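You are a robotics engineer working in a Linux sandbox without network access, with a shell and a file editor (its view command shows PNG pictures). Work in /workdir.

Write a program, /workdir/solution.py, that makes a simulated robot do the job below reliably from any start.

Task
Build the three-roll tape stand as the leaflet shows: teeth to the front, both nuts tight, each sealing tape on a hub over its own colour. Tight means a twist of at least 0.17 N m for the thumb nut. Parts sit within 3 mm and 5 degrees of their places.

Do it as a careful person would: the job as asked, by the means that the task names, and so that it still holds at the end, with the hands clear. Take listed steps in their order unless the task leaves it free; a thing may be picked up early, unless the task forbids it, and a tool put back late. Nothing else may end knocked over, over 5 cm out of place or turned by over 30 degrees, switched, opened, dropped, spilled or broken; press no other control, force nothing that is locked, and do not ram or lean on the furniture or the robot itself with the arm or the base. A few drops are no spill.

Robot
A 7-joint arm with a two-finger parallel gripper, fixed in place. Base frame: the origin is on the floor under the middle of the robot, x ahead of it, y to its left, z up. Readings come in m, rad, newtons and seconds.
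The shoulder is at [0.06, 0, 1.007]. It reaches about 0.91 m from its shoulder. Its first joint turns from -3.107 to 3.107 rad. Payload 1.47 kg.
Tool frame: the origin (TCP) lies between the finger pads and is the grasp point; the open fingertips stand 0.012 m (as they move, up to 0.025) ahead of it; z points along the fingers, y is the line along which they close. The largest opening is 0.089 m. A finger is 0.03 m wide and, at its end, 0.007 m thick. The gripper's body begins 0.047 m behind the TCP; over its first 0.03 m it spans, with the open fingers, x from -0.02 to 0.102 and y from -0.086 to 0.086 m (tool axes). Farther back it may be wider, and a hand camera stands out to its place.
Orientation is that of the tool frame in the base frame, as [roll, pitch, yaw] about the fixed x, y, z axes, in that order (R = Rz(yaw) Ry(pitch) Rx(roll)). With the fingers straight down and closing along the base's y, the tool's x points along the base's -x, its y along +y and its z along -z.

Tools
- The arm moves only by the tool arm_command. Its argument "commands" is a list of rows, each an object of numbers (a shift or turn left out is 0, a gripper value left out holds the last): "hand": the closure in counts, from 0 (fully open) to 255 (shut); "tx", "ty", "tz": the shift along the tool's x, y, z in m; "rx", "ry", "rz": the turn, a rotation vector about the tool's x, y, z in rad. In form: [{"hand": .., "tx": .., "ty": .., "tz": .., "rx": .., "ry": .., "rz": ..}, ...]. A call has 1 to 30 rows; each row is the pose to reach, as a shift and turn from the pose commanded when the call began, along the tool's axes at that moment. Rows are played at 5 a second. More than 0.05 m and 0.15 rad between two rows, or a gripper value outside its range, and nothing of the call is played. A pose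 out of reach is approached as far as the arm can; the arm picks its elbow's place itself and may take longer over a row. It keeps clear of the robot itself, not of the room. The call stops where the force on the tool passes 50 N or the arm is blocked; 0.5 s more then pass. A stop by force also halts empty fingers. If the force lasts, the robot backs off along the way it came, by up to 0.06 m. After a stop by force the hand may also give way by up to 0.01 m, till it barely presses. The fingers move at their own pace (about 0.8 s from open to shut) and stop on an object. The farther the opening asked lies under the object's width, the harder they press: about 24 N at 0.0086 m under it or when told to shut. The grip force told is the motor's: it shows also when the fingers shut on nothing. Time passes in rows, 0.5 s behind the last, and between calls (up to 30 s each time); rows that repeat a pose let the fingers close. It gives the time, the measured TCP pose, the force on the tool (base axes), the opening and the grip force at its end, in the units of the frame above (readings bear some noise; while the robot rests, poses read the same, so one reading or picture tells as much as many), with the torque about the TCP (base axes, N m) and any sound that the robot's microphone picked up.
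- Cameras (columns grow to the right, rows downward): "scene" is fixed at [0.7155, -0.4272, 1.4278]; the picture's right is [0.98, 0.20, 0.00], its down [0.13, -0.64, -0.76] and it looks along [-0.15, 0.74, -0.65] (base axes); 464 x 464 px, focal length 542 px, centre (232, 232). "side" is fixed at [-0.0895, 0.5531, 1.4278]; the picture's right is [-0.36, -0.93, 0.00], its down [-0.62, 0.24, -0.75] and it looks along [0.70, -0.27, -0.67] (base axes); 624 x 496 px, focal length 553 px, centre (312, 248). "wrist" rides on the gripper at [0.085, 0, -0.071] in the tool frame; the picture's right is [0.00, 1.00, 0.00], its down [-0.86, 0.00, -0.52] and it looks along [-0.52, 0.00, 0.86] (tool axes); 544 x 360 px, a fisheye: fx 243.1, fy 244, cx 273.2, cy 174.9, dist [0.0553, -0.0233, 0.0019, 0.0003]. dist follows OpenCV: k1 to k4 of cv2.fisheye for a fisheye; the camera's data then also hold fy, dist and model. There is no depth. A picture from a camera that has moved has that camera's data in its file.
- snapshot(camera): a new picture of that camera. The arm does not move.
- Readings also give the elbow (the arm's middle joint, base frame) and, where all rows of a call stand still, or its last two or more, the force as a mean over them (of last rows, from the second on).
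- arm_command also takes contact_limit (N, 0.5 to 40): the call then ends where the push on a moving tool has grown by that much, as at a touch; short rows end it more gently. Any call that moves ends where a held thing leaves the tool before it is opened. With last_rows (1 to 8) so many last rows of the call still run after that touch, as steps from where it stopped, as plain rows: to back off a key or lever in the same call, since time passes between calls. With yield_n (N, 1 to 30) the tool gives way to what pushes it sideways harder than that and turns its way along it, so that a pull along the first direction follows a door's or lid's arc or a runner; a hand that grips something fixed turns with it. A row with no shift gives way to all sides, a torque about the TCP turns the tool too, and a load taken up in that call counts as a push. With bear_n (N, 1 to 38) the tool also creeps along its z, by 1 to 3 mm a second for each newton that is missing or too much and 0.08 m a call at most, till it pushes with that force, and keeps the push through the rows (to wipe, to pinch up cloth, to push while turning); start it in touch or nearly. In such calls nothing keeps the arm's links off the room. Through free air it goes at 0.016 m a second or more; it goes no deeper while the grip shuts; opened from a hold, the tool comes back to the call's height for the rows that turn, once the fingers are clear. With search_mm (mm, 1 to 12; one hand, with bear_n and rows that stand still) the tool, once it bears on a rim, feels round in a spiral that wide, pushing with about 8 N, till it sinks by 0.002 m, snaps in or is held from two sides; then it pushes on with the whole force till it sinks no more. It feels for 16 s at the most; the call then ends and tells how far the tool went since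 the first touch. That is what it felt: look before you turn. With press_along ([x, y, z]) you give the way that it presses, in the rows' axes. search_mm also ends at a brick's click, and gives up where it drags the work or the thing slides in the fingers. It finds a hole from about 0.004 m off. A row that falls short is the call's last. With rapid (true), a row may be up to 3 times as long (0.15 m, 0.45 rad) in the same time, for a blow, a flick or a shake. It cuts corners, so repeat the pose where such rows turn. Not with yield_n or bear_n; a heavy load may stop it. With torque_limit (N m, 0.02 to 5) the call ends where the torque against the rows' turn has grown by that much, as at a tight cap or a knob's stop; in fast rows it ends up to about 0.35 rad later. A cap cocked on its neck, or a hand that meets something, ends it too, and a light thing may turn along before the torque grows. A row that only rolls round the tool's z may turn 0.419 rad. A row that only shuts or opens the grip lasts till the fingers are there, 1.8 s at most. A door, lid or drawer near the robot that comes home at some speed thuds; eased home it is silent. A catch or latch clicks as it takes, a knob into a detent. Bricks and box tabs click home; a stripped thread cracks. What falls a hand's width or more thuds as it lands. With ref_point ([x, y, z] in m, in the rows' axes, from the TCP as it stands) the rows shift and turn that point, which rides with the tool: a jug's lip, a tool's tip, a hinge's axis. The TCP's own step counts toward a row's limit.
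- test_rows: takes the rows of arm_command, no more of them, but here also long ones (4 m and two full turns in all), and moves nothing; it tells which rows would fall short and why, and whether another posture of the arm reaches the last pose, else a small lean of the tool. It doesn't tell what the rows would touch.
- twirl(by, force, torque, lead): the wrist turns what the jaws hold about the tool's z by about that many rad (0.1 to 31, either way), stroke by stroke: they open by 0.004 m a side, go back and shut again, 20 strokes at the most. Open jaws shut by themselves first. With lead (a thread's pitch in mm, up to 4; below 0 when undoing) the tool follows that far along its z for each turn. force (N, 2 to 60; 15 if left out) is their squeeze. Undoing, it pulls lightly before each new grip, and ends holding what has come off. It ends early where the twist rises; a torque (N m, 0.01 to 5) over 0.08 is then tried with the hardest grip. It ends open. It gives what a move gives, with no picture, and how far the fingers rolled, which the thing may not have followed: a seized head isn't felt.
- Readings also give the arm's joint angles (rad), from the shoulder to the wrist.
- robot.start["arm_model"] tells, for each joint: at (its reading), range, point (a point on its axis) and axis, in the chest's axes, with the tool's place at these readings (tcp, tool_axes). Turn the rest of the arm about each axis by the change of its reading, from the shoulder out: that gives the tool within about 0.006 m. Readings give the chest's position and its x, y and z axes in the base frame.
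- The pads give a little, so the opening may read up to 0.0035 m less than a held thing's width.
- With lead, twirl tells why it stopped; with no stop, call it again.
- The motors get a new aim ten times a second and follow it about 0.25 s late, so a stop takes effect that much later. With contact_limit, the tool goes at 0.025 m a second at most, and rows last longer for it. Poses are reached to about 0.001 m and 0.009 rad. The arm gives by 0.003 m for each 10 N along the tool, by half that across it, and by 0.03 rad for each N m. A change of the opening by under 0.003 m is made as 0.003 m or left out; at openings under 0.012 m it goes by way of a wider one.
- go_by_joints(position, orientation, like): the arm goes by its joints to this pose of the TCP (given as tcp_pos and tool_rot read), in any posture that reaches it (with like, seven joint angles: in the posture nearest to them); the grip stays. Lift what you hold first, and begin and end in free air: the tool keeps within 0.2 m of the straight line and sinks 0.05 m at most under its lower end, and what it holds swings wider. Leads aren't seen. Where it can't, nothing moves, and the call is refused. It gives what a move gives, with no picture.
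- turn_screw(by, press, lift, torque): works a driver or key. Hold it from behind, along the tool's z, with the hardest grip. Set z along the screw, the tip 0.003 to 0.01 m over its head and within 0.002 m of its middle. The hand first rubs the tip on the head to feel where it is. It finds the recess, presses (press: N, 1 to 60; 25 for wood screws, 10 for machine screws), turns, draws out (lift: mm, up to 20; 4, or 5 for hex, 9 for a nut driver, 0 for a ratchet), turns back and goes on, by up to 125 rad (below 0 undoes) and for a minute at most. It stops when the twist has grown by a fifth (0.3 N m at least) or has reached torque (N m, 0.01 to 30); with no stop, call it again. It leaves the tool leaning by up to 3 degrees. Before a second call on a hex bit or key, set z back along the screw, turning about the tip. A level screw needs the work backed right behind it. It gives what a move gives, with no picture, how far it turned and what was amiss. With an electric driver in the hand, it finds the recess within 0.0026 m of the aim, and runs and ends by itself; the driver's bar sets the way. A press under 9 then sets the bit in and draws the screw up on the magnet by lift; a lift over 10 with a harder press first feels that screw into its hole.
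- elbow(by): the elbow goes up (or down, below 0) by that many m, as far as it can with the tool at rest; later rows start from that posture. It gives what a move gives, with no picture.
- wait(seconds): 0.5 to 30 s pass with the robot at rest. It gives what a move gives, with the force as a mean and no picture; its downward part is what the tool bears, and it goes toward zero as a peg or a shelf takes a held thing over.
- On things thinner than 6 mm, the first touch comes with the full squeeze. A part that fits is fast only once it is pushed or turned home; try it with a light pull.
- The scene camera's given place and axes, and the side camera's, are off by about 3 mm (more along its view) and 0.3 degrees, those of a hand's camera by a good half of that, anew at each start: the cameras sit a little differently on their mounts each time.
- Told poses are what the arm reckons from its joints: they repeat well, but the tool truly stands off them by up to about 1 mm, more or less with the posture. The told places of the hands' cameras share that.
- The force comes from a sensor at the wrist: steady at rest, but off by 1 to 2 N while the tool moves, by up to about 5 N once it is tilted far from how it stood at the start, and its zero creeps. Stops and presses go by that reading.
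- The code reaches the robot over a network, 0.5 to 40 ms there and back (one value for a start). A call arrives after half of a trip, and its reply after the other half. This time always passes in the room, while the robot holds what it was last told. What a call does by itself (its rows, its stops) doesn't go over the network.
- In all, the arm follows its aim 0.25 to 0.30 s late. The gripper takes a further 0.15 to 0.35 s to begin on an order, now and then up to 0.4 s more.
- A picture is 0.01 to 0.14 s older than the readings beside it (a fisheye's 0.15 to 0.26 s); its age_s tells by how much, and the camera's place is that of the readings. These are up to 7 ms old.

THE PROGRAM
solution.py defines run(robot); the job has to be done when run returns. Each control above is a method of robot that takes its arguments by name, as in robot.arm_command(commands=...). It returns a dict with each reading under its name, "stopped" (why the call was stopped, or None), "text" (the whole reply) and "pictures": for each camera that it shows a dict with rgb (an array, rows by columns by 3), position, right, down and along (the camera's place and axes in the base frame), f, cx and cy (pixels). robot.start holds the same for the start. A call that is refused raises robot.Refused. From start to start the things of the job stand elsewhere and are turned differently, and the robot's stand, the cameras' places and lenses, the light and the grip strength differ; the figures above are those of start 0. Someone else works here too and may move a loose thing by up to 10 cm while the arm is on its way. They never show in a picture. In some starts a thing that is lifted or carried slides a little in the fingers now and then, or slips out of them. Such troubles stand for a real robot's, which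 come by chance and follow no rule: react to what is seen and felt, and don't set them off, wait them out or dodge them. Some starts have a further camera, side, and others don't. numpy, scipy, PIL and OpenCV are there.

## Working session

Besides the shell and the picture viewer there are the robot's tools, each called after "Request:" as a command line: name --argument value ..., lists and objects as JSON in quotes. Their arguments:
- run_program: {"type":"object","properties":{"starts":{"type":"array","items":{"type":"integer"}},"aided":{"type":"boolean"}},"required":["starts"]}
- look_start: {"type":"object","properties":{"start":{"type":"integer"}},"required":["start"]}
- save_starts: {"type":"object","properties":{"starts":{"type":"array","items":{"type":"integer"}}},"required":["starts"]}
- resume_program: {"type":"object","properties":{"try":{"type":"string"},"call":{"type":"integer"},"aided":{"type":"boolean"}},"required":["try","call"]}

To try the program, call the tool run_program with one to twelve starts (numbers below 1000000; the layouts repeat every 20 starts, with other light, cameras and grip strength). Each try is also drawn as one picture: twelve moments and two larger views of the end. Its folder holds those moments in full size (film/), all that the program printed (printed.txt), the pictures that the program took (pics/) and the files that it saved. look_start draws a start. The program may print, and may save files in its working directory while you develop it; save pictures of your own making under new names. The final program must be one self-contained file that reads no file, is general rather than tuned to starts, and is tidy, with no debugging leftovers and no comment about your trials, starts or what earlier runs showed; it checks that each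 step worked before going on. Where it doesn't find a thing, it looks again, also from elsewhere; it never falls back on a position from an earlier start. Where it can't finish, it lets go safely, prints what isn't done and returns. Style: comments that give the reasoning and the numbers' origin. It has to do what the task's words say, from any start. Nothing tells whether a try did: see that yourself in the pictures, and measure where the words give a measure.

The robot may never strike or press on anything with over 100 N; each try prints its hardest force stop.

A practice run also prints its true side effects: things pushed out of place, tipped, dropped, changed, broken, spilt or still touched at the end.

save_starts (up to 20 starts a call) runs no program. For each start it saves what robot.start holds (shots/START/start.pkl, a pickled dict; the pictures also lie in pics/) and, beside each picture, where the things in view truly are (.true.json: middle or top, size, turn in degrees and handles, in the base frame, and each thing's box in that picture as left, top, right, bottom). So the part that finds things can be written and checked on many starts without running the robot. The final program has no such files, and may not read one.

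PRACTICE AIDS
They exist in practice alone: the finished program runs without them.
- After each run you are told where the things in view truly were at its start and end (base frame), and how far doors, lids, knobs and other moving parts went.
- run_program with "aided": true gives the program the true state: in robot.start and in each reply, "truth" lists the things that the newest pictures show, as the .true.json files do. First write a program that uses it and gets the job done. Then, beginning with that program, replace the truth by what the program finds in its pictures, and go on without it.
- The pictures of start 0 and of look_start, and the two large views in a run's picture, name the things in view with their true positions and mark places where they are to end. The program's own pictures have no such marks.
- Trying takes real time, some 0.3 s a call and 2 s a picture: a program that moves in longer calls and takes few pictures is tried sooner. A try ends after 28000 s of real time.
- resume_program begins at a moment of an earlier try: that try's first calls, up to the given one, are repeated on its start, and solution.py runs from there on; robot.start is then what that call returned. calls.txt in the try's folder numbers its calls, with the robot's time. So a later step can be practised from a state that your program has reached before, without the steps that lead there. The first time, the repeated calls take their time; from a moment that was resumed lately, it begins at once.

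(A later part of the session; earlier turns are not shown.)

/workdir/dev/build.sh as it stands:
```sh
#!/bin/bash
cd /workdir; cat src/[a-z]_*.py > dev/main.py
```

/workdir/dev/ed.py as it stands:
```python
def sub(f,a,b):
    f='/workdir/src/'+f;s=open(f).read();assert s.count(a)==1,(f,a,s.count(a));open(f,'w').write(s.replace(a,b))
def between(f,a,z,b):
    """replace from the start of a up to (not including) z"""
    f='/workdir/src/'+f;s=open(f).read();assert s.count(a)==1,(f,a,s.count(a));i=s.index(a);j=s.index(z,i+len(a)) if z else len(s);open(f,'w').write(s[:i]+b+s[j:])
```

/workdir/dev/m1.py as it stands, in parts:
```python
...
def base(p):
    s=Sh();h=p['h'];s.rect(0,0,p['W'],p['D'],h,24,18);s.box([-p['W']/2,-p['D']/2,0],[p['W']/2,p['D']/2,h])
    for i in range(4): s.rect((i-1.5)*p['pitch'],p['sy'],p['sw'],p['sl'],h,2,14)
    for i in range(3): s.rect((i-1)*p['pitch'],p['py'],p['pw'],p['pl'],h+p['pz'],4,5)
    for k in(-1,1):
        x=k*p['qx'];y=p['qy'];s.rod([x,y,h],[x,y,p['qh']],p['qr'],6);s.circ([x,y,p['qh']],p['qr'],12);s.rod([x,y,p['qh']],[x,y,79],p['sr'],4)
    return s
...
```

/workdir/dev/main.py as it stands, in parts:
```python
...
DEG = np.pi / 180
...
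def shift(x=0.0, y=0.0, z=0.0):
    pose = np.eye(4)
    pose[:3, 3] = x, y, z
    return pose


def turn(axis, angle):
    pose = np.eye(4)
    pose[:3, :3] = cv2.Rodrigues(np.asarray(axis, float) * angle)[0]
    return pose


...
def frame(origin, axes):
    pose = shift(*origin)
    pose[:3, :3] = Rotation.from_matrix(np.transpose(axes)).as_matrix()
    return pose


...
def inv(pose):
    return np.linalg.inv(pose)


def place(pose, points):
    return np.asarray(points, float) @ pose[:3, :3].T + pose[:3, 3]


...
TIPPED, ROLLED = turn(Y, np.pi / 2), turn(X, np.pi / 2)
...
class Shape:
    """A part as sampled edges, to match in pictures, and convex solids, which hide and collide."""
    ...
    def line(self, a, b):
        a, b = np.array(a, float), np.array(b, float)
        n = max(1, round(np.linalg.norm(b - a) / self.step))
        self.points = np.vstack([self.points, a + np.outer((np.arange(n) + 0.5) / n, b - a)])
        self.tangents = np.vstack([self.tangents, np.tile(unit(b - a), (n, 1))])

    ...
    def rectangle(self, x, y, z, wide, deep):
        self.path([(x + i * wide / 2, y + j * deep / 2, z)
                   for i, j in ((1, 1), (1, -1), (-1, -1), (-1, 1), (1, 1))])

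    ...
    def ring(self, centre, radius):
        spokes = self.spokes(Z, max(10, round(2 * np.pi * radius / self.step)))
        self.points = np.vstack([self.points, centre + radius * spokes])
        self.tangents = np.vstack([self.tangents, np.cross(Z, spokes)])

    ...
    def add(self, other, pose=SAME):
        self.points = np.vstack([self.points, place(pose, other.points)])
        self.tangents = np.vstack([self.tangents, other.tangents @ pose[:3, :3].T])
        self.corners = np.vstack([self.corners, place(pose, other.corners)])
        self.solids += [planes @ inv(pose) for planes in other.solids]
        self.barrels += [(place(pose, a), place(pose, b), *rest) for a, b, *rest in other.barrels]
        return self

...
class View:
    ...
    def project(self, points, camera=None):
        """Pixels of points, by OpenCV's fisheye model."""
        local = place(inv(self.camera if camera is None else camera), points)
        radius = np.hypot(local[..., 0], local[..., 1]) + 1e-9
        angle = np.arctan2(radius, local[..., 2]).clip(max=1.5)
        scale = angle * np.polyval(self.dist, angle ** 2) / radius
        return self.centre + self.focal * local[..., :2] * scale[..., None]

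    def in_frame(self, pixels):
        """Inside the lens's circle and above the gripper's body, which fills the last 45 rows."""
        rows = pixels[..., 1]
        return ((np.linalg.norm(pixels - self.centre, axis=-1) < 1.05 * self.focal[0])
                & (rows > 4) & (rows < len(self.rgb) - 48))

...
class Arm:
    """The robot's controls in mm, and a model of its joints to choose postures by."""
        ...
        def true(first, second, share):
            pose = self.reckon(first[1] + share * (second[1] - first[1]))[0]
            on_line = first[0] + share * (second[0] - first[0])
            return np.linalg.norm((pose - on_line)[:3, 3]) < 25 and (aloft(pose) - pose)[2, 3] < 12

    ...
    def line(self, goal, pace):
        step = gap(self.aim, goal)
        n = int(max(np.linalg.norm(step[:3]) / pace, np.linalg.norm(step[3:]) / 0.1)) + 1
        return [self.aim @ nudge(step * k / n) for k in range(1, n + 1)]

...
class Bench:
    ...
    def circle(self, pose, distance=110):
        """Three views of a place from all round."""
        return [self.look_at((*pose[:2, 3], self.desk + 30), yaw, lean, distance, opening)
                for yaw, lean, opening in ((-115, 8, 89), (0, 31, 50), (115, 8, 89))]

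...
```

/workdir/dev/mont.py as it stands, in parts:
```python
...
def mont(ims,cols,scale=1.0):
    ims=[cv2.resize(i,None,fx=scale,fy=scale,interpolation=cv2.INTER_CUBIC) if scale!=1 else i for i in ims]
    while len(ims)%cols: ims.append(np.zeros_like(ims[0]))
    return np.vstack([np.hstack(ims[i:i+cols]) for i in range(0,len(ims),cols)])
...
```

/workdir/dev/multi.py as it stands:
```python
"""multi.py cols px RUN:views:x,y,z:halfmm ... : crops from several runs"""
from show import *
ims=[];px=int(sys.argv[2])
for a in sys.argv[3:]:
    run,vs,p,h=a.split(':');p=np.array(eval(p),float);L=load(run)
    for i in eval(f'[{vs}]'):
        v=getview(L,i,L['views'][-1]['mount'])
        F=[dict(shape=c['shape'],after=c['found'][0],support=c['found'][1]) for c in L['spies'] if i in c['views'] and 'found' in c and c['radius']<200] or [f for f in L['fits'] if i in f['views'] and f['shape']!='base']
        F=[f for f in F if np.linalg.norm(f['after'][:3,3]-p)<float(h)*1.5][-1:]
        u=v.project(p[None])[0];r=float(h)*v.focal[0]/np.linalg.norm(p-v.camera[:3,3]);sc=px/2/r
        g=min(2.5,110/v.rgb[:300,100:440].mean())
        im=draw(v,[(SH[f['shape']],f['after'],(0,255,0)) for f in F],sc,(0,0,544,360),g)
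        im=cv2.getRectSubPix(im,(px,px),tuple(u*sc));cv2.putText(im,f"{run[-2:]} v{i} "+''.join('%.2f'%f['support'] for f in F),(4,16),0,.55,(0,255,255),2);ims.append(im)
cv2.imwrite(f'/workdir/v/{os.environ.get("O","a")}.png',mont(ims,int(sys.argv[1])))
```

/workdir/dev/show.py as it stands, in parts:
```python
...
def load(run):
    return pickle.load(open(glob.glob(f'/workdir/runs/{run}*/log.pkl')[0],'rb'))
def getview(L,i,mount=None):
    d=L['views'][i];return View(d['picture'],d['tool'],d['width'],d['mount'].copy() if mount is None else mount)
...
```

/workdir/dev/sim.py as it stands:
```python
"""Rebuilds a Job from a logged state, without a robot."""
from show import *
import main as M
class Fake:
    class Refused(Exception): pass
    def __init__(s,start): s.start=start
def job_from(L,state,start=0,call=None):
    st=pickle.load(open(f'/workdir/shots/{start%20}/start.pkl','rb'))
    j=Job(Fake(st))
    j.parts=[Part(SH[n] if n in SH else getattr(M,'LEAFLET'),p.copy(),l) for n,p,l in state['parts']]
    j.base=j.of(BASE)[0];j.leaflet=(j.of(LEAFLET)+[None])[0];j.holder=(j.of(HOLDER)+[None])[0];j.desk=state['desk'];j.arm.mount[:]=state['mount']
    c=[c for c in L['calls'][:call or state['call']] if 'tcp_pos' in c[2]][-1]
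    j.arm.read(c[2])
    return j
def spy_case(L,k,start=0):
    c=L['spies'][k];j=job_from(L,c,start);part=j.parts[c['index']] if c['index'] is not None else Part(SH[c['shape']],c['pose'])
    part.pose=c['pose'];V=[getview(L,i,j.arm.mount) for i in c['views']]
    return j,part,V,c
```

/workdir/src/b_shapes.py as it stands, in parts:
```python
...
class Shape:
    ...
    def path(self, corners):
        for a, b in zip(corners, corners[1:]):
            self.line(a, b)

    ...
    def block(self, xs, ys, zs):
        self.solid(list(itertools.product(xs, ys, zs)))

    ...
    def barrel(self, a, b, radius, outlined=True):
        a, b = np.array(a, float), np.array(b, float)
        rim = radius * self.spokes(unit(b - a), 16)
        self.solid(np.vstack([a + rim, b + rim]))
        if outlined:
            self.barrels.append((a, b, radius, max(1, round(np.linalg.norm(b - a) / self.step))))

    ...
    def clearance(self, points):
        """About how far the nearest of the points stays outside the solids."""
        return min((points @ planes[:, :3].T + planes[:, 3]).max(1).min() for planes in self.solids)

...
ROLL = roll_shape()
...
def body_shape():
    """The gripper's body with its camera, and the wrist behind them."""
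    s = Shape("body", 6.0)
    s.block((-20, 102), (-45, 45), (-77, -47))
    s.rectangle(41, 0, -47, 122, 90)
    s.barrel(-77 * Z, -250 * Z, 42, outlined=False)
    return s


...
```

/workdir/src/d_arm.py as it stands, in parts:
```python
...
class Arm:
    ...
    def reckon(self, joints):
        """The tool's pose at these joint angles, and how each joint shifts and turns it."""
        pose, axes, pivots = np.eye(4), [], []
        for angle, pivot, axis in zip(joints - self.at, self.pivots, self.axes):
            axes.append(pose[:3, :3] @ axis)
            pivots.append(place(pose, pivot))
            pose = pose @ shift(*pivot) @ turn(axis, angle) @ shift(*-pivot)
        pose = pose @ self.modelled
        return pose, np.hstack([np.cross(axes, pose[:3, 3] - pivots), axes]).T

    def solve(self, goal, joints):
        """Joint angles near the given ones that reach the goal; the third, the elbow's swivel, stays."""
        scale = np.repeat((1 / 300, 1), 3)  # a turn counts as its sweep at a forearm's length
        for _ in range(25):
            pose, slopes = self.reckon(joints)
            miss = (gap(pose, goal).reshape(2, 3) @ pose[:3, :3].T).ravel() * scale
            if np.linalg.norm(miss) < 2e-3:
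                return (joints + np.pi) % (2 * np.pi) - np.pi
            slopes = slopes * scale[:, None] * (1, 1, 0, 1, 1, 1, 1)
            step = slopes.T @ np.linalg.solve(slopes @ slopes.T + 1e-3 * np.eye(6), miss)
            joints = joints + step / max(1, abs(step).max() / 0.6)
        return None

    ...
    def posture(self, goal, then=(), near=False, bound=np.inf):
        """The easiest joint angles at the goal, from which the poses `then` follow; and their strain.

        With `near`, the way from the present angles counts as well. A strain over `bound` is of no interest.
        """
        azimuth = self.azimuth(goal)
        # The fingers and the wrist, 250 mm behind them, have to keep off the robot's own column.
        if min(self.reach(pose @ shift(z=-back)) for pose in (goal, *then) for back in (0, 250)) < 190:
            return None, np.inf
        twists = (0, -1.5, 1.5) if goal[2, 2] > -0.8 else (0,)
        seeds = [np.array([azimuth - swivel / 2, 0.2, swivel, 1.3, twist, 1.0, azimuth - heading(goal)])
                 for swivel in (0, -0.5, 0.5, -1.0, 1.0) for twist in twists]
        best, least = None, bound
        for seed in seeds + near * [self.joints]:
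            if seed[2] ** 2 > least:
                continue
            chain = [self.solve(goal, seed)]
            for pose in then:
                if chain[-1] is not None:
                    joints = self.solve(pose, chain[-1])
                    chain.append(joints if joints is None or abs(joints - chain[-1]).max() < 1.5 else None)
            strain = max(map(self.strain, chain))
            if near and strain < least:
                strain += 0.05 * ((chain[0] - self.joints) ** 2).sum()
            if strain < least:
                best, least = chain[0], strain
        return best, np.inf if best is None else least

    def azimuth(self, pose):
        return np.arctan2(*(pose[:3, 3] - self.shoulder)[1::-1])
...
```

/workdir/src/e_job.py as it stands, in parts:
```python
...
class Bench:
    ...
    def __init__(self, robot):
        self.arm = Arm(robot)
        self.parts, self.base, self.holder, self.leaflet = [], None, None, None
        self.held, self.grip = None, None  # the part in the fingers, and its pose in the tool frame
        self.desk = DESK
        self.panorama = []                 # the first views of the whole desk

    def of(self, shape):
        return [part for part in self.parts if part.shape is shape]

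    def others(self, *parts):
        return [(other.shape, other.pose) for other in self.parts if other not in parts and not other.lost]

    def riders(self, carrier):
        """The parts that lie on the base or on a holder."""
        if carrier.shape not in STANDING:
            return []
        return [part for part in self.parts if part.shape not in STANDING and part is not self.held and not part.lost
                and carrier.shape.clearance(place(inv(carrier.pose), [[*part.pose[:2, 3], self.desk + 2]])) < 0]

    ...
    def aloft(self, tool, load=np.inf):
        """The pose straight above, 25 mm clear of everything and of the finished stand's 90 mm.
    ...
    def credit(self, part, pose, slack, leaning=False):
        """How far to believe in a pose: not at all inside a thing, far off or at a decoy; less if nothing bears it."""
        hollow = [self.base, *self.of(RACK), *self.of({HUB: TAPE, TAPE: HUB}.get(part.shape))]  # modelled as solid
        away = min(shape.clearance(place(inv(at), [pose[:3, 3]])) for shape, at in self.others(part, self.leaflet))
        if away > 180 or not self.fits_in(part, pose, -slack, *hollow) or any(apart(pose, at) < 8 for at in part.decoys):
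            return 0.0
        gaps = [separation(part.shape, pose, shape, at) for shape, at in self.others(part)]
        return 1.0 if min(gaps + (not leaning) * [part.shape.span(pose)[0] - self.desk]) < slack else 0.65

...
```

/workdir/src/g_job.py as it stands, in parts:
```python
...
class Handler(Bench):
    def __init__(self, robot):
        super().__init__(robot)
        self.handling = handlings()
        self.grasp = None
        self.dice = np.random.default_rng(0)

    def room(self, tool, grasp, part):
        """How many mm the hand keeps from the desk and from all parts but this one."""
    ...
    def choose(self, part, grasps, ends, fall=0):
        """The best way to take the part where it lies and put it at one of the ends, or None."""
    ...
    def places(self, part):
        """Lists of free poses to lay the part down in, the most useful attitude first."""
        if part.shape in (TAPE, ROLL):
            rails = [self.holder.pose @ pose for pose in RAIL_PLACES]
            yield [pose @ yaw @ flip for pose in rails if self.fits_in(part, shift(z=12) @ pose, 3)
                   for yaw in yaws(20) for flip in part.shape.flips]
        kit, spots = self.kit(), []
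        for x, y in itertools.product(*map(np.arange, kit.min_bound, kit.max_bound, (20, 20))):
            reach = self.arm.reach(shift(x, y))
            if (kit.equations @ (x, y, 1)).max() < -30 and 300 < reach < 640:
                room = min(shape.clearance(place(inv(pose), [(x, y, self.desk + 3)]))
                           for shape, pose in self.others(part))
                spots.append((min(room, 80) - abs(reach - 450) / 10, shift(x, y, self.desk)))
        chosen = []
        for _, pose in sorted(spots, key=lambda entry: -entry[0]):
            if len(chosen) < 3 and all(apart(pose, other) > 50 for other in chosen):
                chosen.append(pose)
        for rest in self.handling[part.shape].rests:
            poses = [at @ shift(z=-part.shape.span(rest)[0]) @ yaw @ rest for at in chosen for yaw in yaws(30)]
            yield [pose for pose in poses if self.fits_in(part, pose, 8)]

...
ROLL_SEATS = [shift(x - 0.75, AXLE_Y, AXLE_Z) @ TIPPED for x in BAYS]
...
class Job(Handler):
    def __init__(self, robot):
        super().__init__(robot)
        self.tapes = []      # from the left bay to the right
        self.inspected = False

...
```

View /workdir/v/a.png

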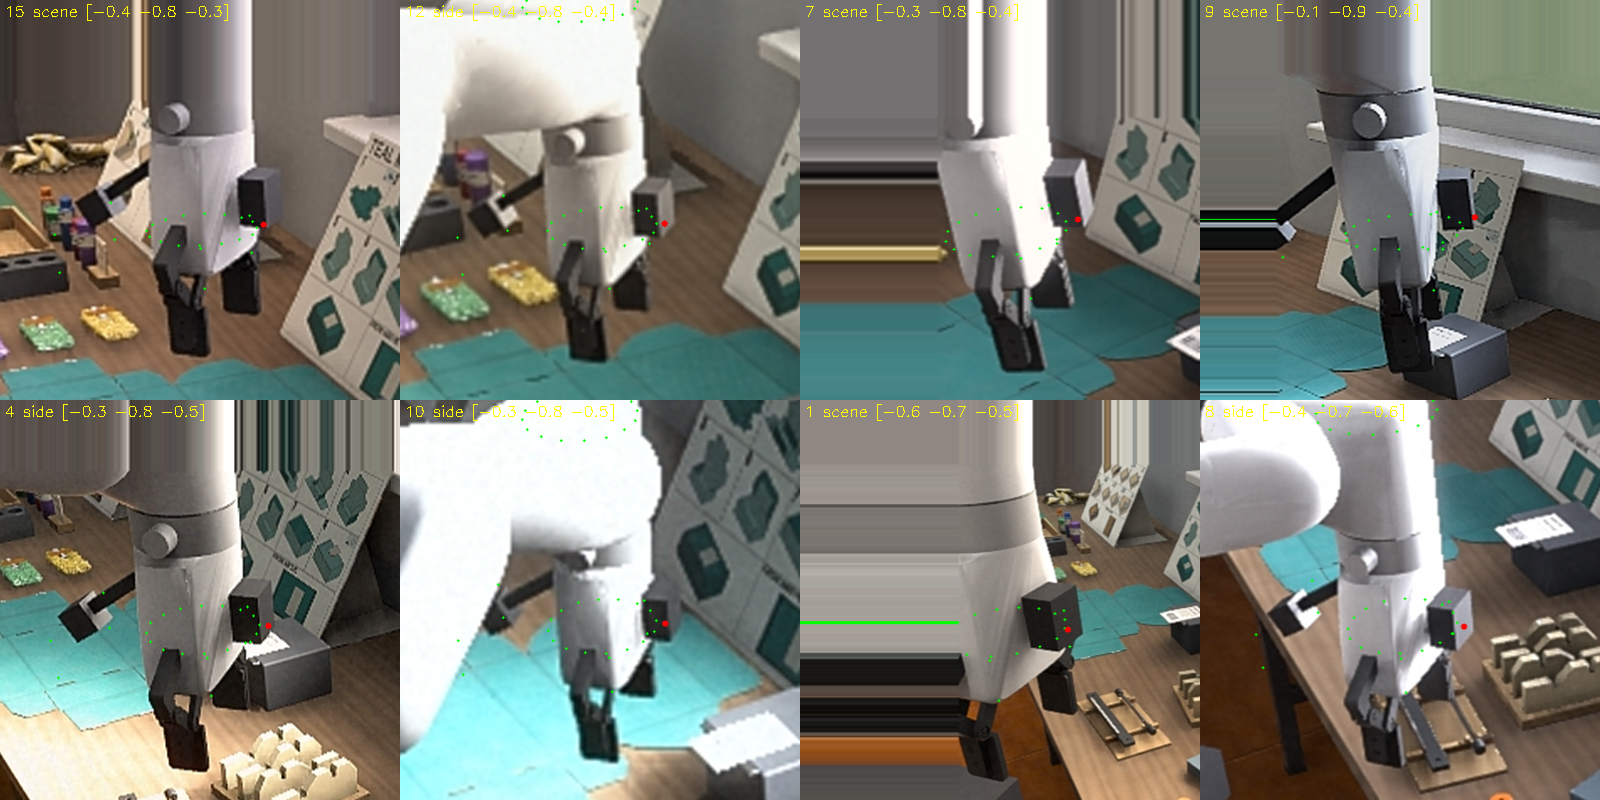

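```bash
cd /workdir/dev && python - <<'EOF'
from sim import *
ims=[]
B=Shape('b',3);
for z in (-124,-82): B.rectangle(-43,0,z,26,42)
for x in (-56,-30):
  for y in (-21,21): B.line((x,y,-124),(x,y,-82))
K=Shape('k',3);K.add((lambda s:(s.ring(0*Z,11),s)[1])(Shape('r',3)),shift(0,-58,-165)@ROLLED)
for s,n in ((15,'scene'),(9,'scene'),(4,'side'),(1,'scene'),(0,'scene'),(8,'side')):
        st=pickle.load(open(f'/workdir/shots/{s}/start.pkl','rb'));a=Arm(Fake(st));p=st['pictures'][n]
        C=frame(1000*np.array(p['position']),[p[k] for k in('right','down','along')])
        def pr(P):
            l=place(inv(C),P);return np.array([p['cx'],p['cy']])+p['f']*l[:,:2]/l[:,2:]
        u=pr(place(a.pose,[(0,0,-110)]))[0];d=place(inv(a.pose),C[:3,3])
        sc=400/(p['f']*220/np.linalg.norm(d));im=cv2.resize(p['rgb'][:,:,::-1],None,fx=sc,fy=sc,interpolation=cv2.INTER_CUBIC).copy()
        for q in pr(place(a.pose,np.vstack([B.points,K.points])))*sc: cv2.circle(im,tuple(q.astype(int)),1,(0,255,0),-1)
        ims.append(cv2.getRectSubPix(im,(400,400),tuple(u*sc)))
cv2.imwrite('/workdir/v/a.png',mont(ims,3))
EOF
```

```text
(no output)
```

View /workdir/v/a.png

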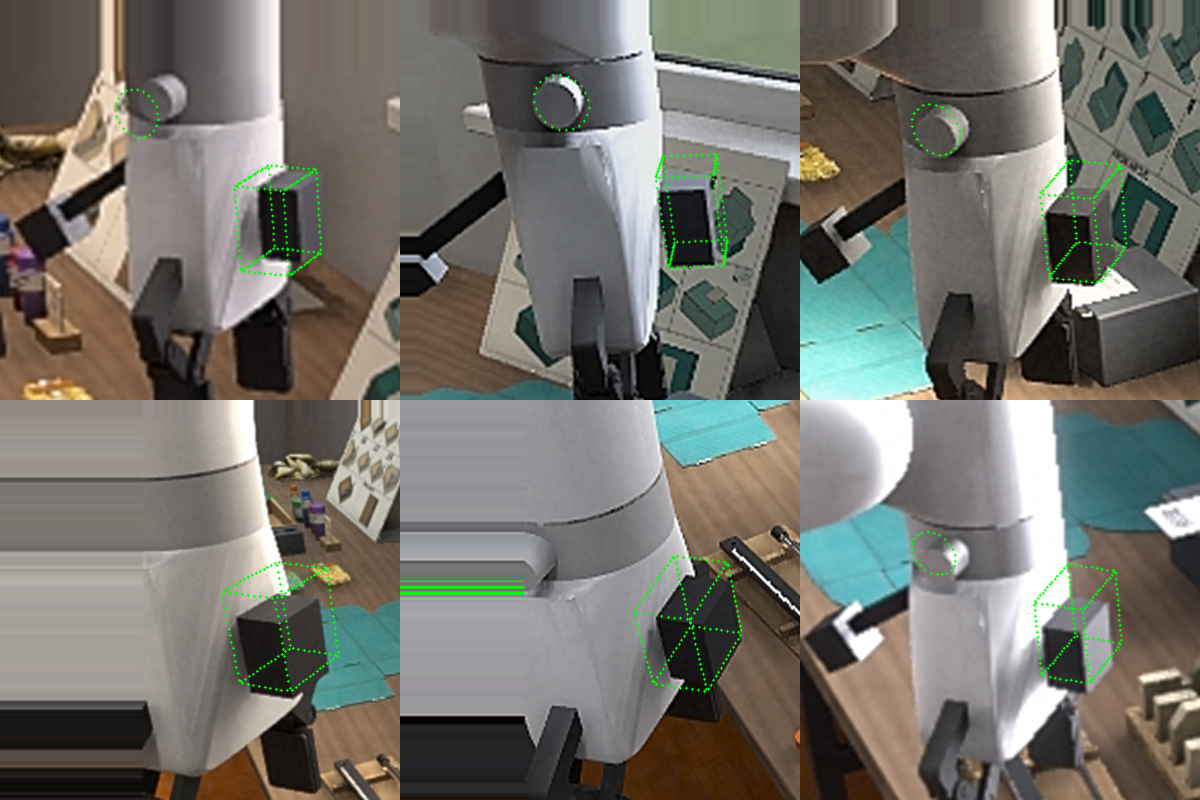

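```bash
cd /workdir/dev && ls ../v ../pics | head -40; python - <<'EOF'
from sim import *
best=[]
for s in range(20):
    st=pickle.load(open(f'/workdir/shots/{s}/start.pkl','rb'))
    for n,p in st['pictures'].items():
        import json
        T=json.load(open(f'/workdir/shots/{s}/pics/000_{n}.true.json'))
        T=T if isinstance(T,list) else T.get('things',T)
        for t in T:
            if 'stand leaflet' in t['name']:
                b=t['box'];best.append(((b[2]-b[0])*(b[3]-b[1]),s,n,b))
best.sort(reverse=True);print(best[:4])
ims=[]
for _,s,n,b in best[:2]:
    im=cv2.imread(f'/workdir/shots/{s}/pics/000_{n}.png')[max(b[1],0):b[3],max(b[0],0):b[2]];ims.append(cv2.resize(im,(800,800),interpolation=cv2.INTER_CUBIC))
cv2.imwrite('/workdir/v/a.png',np.hstack(ims))
EOF
```

```text
../pics:

../v:
a.png
b.png
c.png
scenes_a.png
scenes_b.png
[]Traceback (most recent call last):
  File "<stdin>", line 16, in <module>
    return _nx.concatenate(arrs, 1, dtype=dtype, casting=casting)
           ~~~~~~~~~~~~~~~^^^^^^^^^^^^^^^^^^^^^^^^^^^^^^^^^^^^^^^
ValueError: need at least one array to concatenate
```

View /workdir/v/a.png

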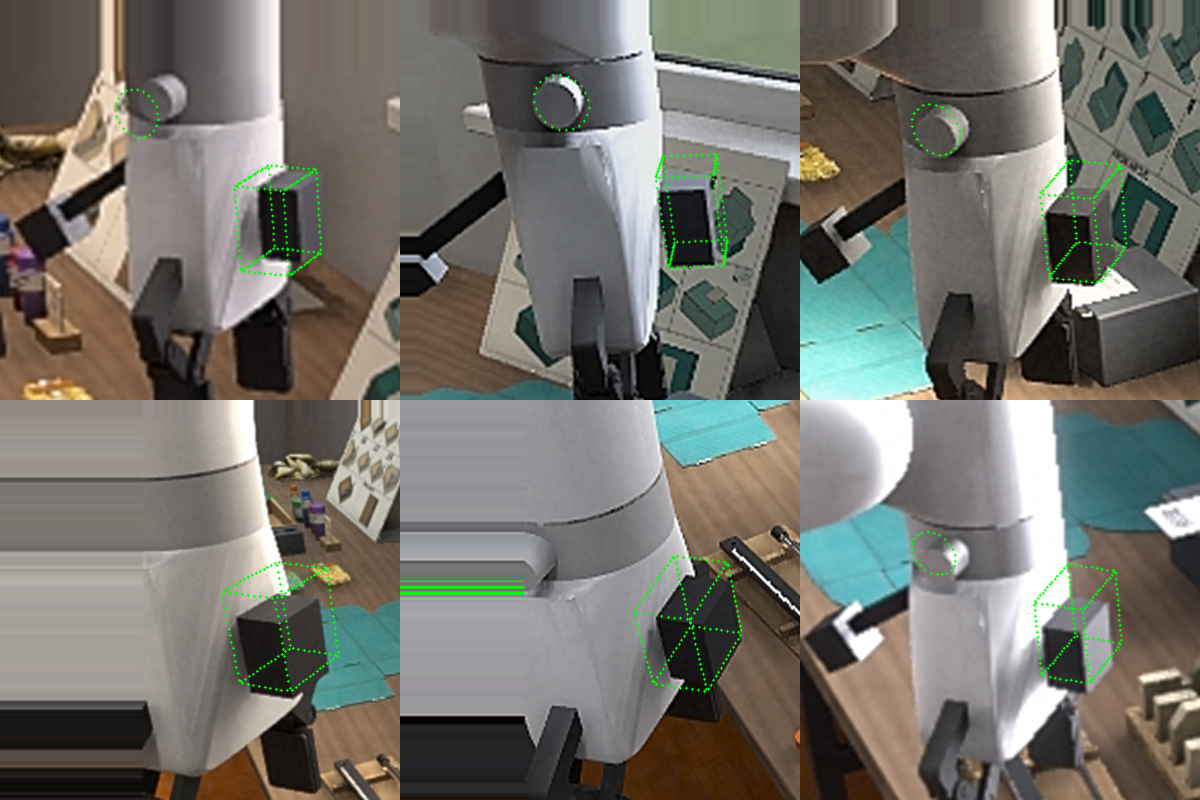

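```bash
cd /workdir/dev && python - <<'EOF'
from sim import *
best=[]
g=np.stack(np.meshgrid(np.arange(-210,210,.4),np.arange(297,0,-.4)),-1);g=np.dstack([g,0*g[...,0]])
for run in ('029_start59','029_start57','029_start54','029_start56'):
    L=load(run);st=L['states'][0];P=[p for n,p,l in st['parts'] if n=='leaflet']
    if not P: continue
    F=P[0]@shift(z=5.5)@turn(X,60*DEG)
    for i in range(0,len(L['views'])):
        v=getview(L,i,st['mount']);c=place(F,[(-200,10,0),(200,10,0),(200,280,0),(-200,280,0)]);u=v.project(c)
        if v.in_frame(u).sum()>=3: best.append((cv2.contourArea(u.astype(np.float32)),run,i,v,F))
best.sort(key=lambda t:-t[0]);print([b[:3] for b in best[:4]])
ims=[]
for _,_,_,v,F in best[:1]:
    u=v.project(place(F,g)).astype(np.float32);im=cv2.remap(v.rgb[:,:,::-1].copy(),u[...,0],u[...,1],cv2.INTER_CUBIC);ims.append(cv2.convertScaleAbs(im,alpha=170/np.median(im)))
cv2.imwrite('/workdir/v/a.png',np.vstack(ims))
EOF
```

```text
[(48278.305306960945, '029_start57', 115), (42248.48045186151, '029_start57', 161), (41678.641470523085, '029_start57', 163), (41204.42085808155, '029_start57', 162)]
```

View /workdir/v/a.png

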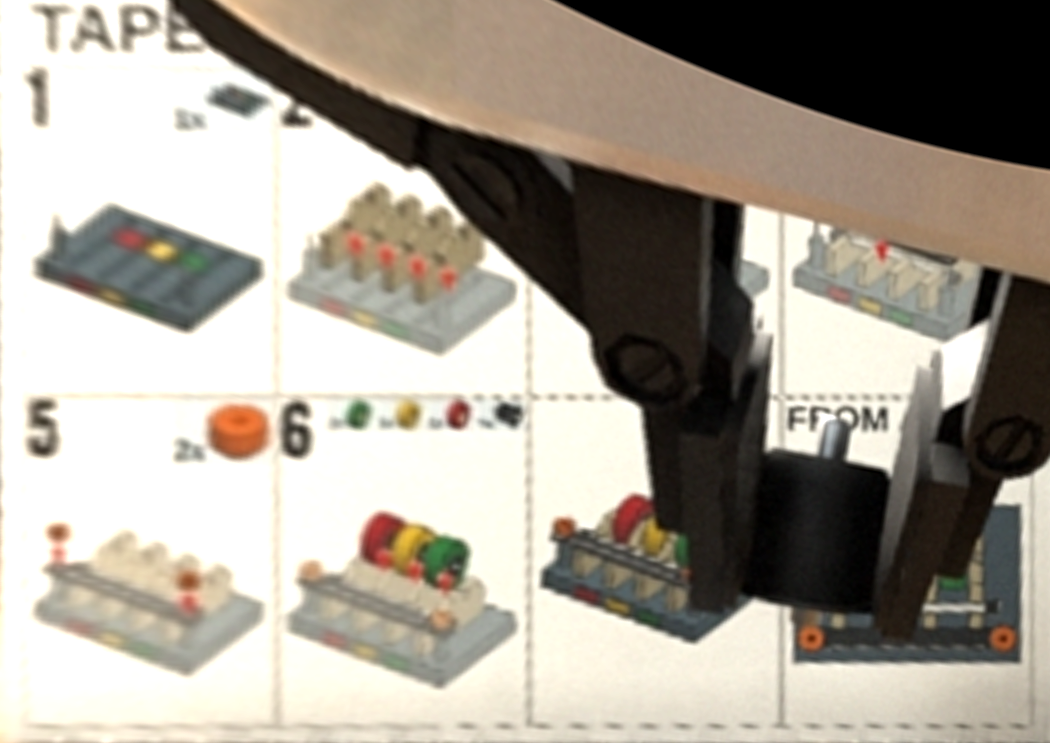

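```bash
cd /workdir/dev && cat > /tmp/e1.py <<'EOF'
import sys;sys.path.insert(0,'/workdir/dev')
from ed import *
sub('b_shapes.py','''    """The gripper's body with its camera, and the wrist behind them."""''','''    """The gripper's body with its camera, the box on its other side, and the wrist behind them."""''')
sub('b_shapes.py','''    s.barrel(-77 * Z, -250 * Z, 42, outlined=False)
''','''    s.block((-53, -20), (-20, 20), (-116, -80))
    s.rectangle(-36.5, 0, -80, 33, 40)
    s.barrel(-77 * Z, -250 * Z, 42, outlined=False)
''')
sub('d_arm.py','''    def __init__(self, robot):
        self.robot = robot
''','''    def __init__(self, robot, clearance):
        self.robot, self.clearance = robot, clearance  # the latter tells how far points are from all things
''')
sub('d_arm.py','''        """The tool's pose at these joint angles, and how each joint shifts and turns it."""''','''        """The tool's pose at these joint angles, how each joint shifts and turns it, and the joints' places."""''')
sub('d_arm.py','''pose[:3, 3] - pivots), axes]).T
''','''pose[:3, 3] - pivots), axes]).T, pivots
''')
sub('d_arm.py','pose, slopes = self.reckon(joints)','pose, slopes, _ = self.reckon(joints)')
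sub('d_arm.py','''            if near and strain < least:
                strain += 0.05 * ((chain[0] - self.joints) ** 2).sum()
''','''            if strain < least:
                # The housing at the end of the forearm stands 70 to 90 mm off the sixth joint's middle.
                strain += max(100 - self.clearance([self.reckon(joints)[2][5] for joints in chain]), 0) ** 2 / 25
                strain += near * 0.05 * ((chain[0] - self.joints) ** 2).sum()
''')
sub('e_job.py','self.arm = Arm(robot)','self.arm = Arm(robot, self.clearance)')
sub('e_job.py','''    def riders(self, carrier):''','''    def clearance(self, points, *but):
        return min((shape.clearance(place(inv(pose), points)) for shape, pose in self.others(*but)), default=np.inf)

    def riders(self, carrier):''')
sub('e_job.py','''        away = min(shape.clearance(place(inv(at), [pose[:3, 3]])) for shape, at in self.others(part, self.leaflet))
''','''        away = self.clearance([pose[:3, 3]], part, self.leaflet)
''')
sub('g_job.py','''                room = min(shape.clearance(place(inv(pose), [(x, y, self.desk + 3)]))
                           for shape, pose in self.others(part))
''','''                room = self.clearance([(x, y, self.desk + 3)], part)
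''')
EOF
python /tmp/e1.py; sh build.sh; python t19.py | sed 's/np.float64//g' | grep -E "rail -?[0-2] " | cut -c1-110 | sort -k3,3 | awk '{$1="";print}' | head -50
cat > t20.py <<'EOF'
from sim import *
import glob,time
seen=set()
for f in sorted(glob.glob('/workdir/runs/02[129]*/log.pkl'))[::-1]:
    run=f.split('/')[3];s=int(run.split('start')[1])
    if s%20 in seen: continue
    L=load(run);S=[st for st in L['states'] if any(n=='tape on its hub' for n,p,l in st['parts'])]
    if not S: continue
    seen.add(s%20);j=job_from(L,S[0],s);part=j.of(ROLL)[0];t=time.time();h=j.handling[ROLL]
    w=j.choose(part,h.fitting,[j.base.pose@ROLL_SEATS[0]],h.fall)
    if not w: print(run,None);continue
    T=w.start@w.grasp.pose;loc=inv(j.holder.pose)@T;q,c=j.arm.posture(j.aloft(T),[T]);q=j.arm.solve(T,q)
    E=w.end@w.grasp.pose;q2,c2=j.arm.posture(j.aloft(E),[E]);q2=j.arm.solve(E,q2)
    print(run,'cost %.1f dir %.0f room %.1f strain %.1f wrist %.0f | end %.1f %.0f  %.1fs'%(w.grasp.cost,np.degrees(np.arctan2(loc[1,2],loc[0,2])),j.room(T,w.grasp,part),c,j.clearance([j.arm.reckon(q)[2][5]]),c2,j.clearance([j.arm.reckon(q2)[2][5]]),time.time()-t))
EOF
python t20.py
```

```text
 21 cost 0.6 rail 1 dir 4 z 46.6 [((2.6), 'roll hold'), ((8.7), 'roll hub')]
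 22 cost 0.6 rail 0 dir -7 z 46.6 [((0.8), 'roll hold'), ((8.7), 'roll hub')]
 24 cost 0.6 rail 1 dir -3 z 46.0 [((2.1), 'roll hold'), ((8.2), 'roll hub')]
 25 cost 0.6 rail -0 dir -1 z 46.2 [((2.0), 'roll hold'), ((7.3), 'roll hub')]
 33 cost 0.9 rail -0 dir 78 z 51.2 [((-2.6), 'sealing t'), ((3.4), 'roll hold')]
 26 cost 0.6 rail 0 dir 74 z 47.9 [((-3.8), 'sealing t'), ((2.2), 'roll hold')]
 27 cost 0.6 rail -0 dir -0 z 46.9 [((2.7), 'roll hold'), ((8.3), 'roll hub')]
 29 cost 0.6 rail -0 dir 0 z 46.0 [((3.1), 'roll hold'), ((8.0), 'roll hub')]
 30 cost 0.6 rail 1 dir -6 z 46.8 [((0.8), 'roll hold'), ((2.6), 'thumb nut')]
 32 cost 0.6 rail -0 dir 170 z 46.5 [((0.4), 'roll hold'), ((10.1), 'sealing t')]
 34 cost 0.6 rail 1 dir 1 z 45.8 [((2.5), 'roll hold'), ((8.5), 'roll hub')]
 50 cost 0.6 rail -0 dir -6 z 46.4 [((0.9), 'roll hold'), ((0.9), 'thumb nut')]
 51 cost 0.6 rail -1 dir 108 z 46.7 [((-2.3), 'sealing t'), ((1.4), 'roll hold')]
 52 cost 0.9 rail -0 dir 170 z 49.0 [((2.5), 'roll hold'), ((9.5), 'sealing t')]
 53 cost 0.9 rail 0 dir 78 z 51.7 [((-1.8), 'sealing t'), ((3.4), 'roll hold')]
 54 cost 0.3 rail -2 dir 1 z 44.3 [((2.6), 'roll hold'), ((8.1), 'roll hub')]
 54 cost 0.6 rail -0 dir 1 z 46.8 [((3.2), 'roll hold'), ((9.1), 'roll hub')]
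 55 cost 0.6 rail 0 dir 11 z 46.5 [((-0.6), 'thumb nut'), ((-0.1), 'roll hold')]
 55 cost 0.9 rail -2 dir 87 z 50.7 [((-2.2), 'sealing t'), ((1.8), 'roll hold')]
 55 cost 0.9 rail 0 dir 11 z 49.4 [((2.0), 'thumb nut'), ((2.3), 'roll hold')]
 56 cost 0.6 rail 0 dir 75 z 49.1 [((-2.9), 'sealing t'), ((2.5), 'roll hold')]
 56 cost 0.6 rail 1 dir 73 z 47.7 [((-1.8), 'sealing t'), ((0.7), 'roll hold')]
 57 cost 0.6 rail -0 dir 4 z 47.1 [((3.5), 'roll hold'), ((8.9), 'roll hub')]
 57 cost 0.6 rail -2 dir 4 z 47.1 [((2.9), 'roll hold'), ((8.7), 'thumb nut')]
 57 cost 0.9 rail 0 dir 110 z 49.7 [((-0.4), 'sealing t'), ((2.2), 'roll hold')]
 58 cost 0.6 rail 0 dir 10 z 46.8 [((0.2), 'roll hold'), ((9.1), 'roll hub')]
 59 cost 0.3 rail -0 dir -0 z 44.0 [((1.5), 'roll hold'), ((6.7), 'roll hub')]
 59 cost 0.6 rail -0 dir -8 z 46.8 [((0.3), 'roll hold'), ((9.0), 'roll hub')]
 33 BAD cost 0.6 rail 0 dir 77 z 55.0 [((0.9), 'sealing t'), ((4.7), 'roll hold')] [-0.1, 0.8, -0.0, 2.1, -
 33 BAD cost 0.9 rail -0 dir 93 z 54.9 [((1.7), 'sealing t'), ((5.8), 'roll hold')] [0.3, 0.7, -0.4, 2.0, 2
 32 BAD cost 0.6 rail 0 dir 80 z 55.1 [((1.4), 'sealing t'), ((4.9), 'roll hold')] [-0.3, 0.8, -0.0, 2.3, -
 32 BAD cost 0.9 rail -0 dir 80 z 54.4 [((1.2), 'sealing t'), ((5.5), 'roll hold')] [-0.3, 0.8, -0.0, 2.3,
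 51 BAD cost 0.6 rail -0 dir 78 z 53.7 [((0.0), 'sealing t'), ((4.8), 'roll hold')] [-1.2, 0.9, -0.0, 2.0,
 52 BAD cost 0.6 rail -1 dir 80 z 55.5 [((1.9), 'sealing t'), ((5.1), 'roll hold')] [-0.3, 0.8, -0.0, 2.3,
 52 BAD cost 0.9 rail -1 dir 80 z 54.9 [((1.6), 'sealing t'), ((4.9), 'roll hold')] [-0.3, 0.8, -0.0, 2.3,
 53 BAD cost 0.6 rail 0 dir 78 z 53.0 [((-0.7), 'sealing t'), ((3.8), 'roll hold')] [-0.1, 0.8, -0.0, 2.1,
 53 BAD cost 0.6 rail 0 dir 78 z 53.9 [((0.5), 'sealing t'), ((4.4), 'roll hold')] [-0.1, 0.8, -0.0, 2.1, -
 55 BAD cost 0.6 rail -0 dir 101 z 51.0 [((-2.3), 'sealing t'), ((3.6), 'roll hold')] [-0.2, 0.9, 0.0, 1.9,
 55 BAD cost 0.6 rail -1 dir 86 z 55.6 [((1.7), 'sealing t'), ((5.9), 'roll hold')] [-0.0, 0.8, -0.0, 2.1,
 55 BAD cost 0.6 rail 0 dir 101 z 51.3 [((-1.8), 'sealing t'), ((3.3), 'roll hold')] [-0.2, 0.9, 0.0, 1.9,
 55 BAD cost 0.6 rail 0 dir 87 z 54.7 [((1.2), 'sealing t'), ((5.7), 'roll hold')] [0.0, 0.8, -0.0, 2.2, -0
 55 BAD cost 0.6 rail 1 dir 87 z 55.1 [((1.4), 'sealing t'), ((5.4), 'roll hold')] [-0.0, 0.8, -0.0, 2.1, -
 55 BAD cost 0.9 rail -0 dir 87 z 54.6 [((1.4), 'sealing t'), ((5.3), 'roll hold')] [-0.0, 0.8, -0.0, 2.1,
029_start59 cost 0.6 dir -7 room 0.5 strain 0.1 wrist 126 | end 0.0 224  0.7s
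029_start58 cost 0.6 dir -5 room 1.7 strain 0.9 wrist 143 | end 0.0 243  0.8s
029_start57 cost 0.6 dir 4 room 1.9 strain 0.3 wrist 139 | end 0.0 235  0.6s
029_start56 cost 0.6 dir -2 room 2.9 strain 0.7 wrist 145 | end 0.0 235  0.7s
029_start55 cost 0.9 dir 11 room 1.4 strain 0.3 wrist 142 | end 0.0 235  0.8s
029_start54 cost 0.6 dir 1 room 3.4 strain 0.2 wrist 133 | end 0.0 233  0.6s
029_start53 cost 0.9 dir -12 room 1.6 strain 0.2 wrist 139 | end 0.0 243  0.7s
029_start52 cost 0.6 dir 170 room 0.8 strain 0.6 wrist 171 | end 0.1 220  0.8s
029_start51 cost 0.6 dir 3 room 2.4 strain 0.9 wrist 150 | end 0.7 215  0.8s
029_start50 cost 0.6 dir -6 room 1.2 strain 1.1 wrist 147 | end 0.0 236  0.9s
022_start29 cost 0.6 dir 0 room 3.9 strain 0.2 wrist 131 | end 0.2 196  0.4s
022_start27 cost 0.6 dir 0 room 3.2 strain 0.3 wrist 149 | end 0.1 226  0.7s
022_start26 cost 0.6 dir -2 room 3.8 strain 0.8 wrist 145 | end 0.0 236  0.7s
021_start25 cost 0.6 dir -2 room 3.0 strain 0.2 wrist 132 | end 0.0 236  0.5s
021_start24 cost 0.6 dir -3 room 2.5 strain 0.2 wrist 134 | end 0.2 201  0.6s
021_start22 cost 0.6 dir -7 room 1.4 strain 0.2 wrist 135 | end 0.0 224  0.4s
021_start21 cost 0.6 dir 3 room 2.0 strain 0.3 wrist 150 | end 0.1 222  0.6s
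```

```bash
cd /workdir/dev && python - <<'EOF'
import sys;sys.path.insert(0,'/workdir/dev')
from ed import *
sub('b_shapes.py','s.block((-53, -20), (-20, 20), (-116, -80))','s.block((-55, -20), (-18, 18), (-116, -80))')
sub('b_shapes.py','s.rectangle(-36.5, 0, -80, 33, 40)','s.rectangle(-37.5, 0, -80, 35, 36)')
EOF
sh build.sh; sed -i 's/^        im=draw(v,\[(SH\[f\[.shape.\]\],f\[.after.\],(0,255,0)) for f in F\]/        im=draw(v,[(SH[f["shape"]],f["after"],(0,255,0)) for f in F if not os.environ.get("N")]/' multi.py; N=1 python multi.py 6 250 029_start51:108,109,110:381,-437,775:45 029_start51:75,76,77:469,-441,775:45 029_start51:105,106,107:293,-329,742:45 029_start50:118,119,120:533,190,750:45 029_start50:108,109,110:528,195,748:45 029_start54:79,80,81:695,157,769:45 029_start57:94,95,96:709,272,741:45  029_start56:81,82,83:512,215,741:45
```

```text
(no output)
```

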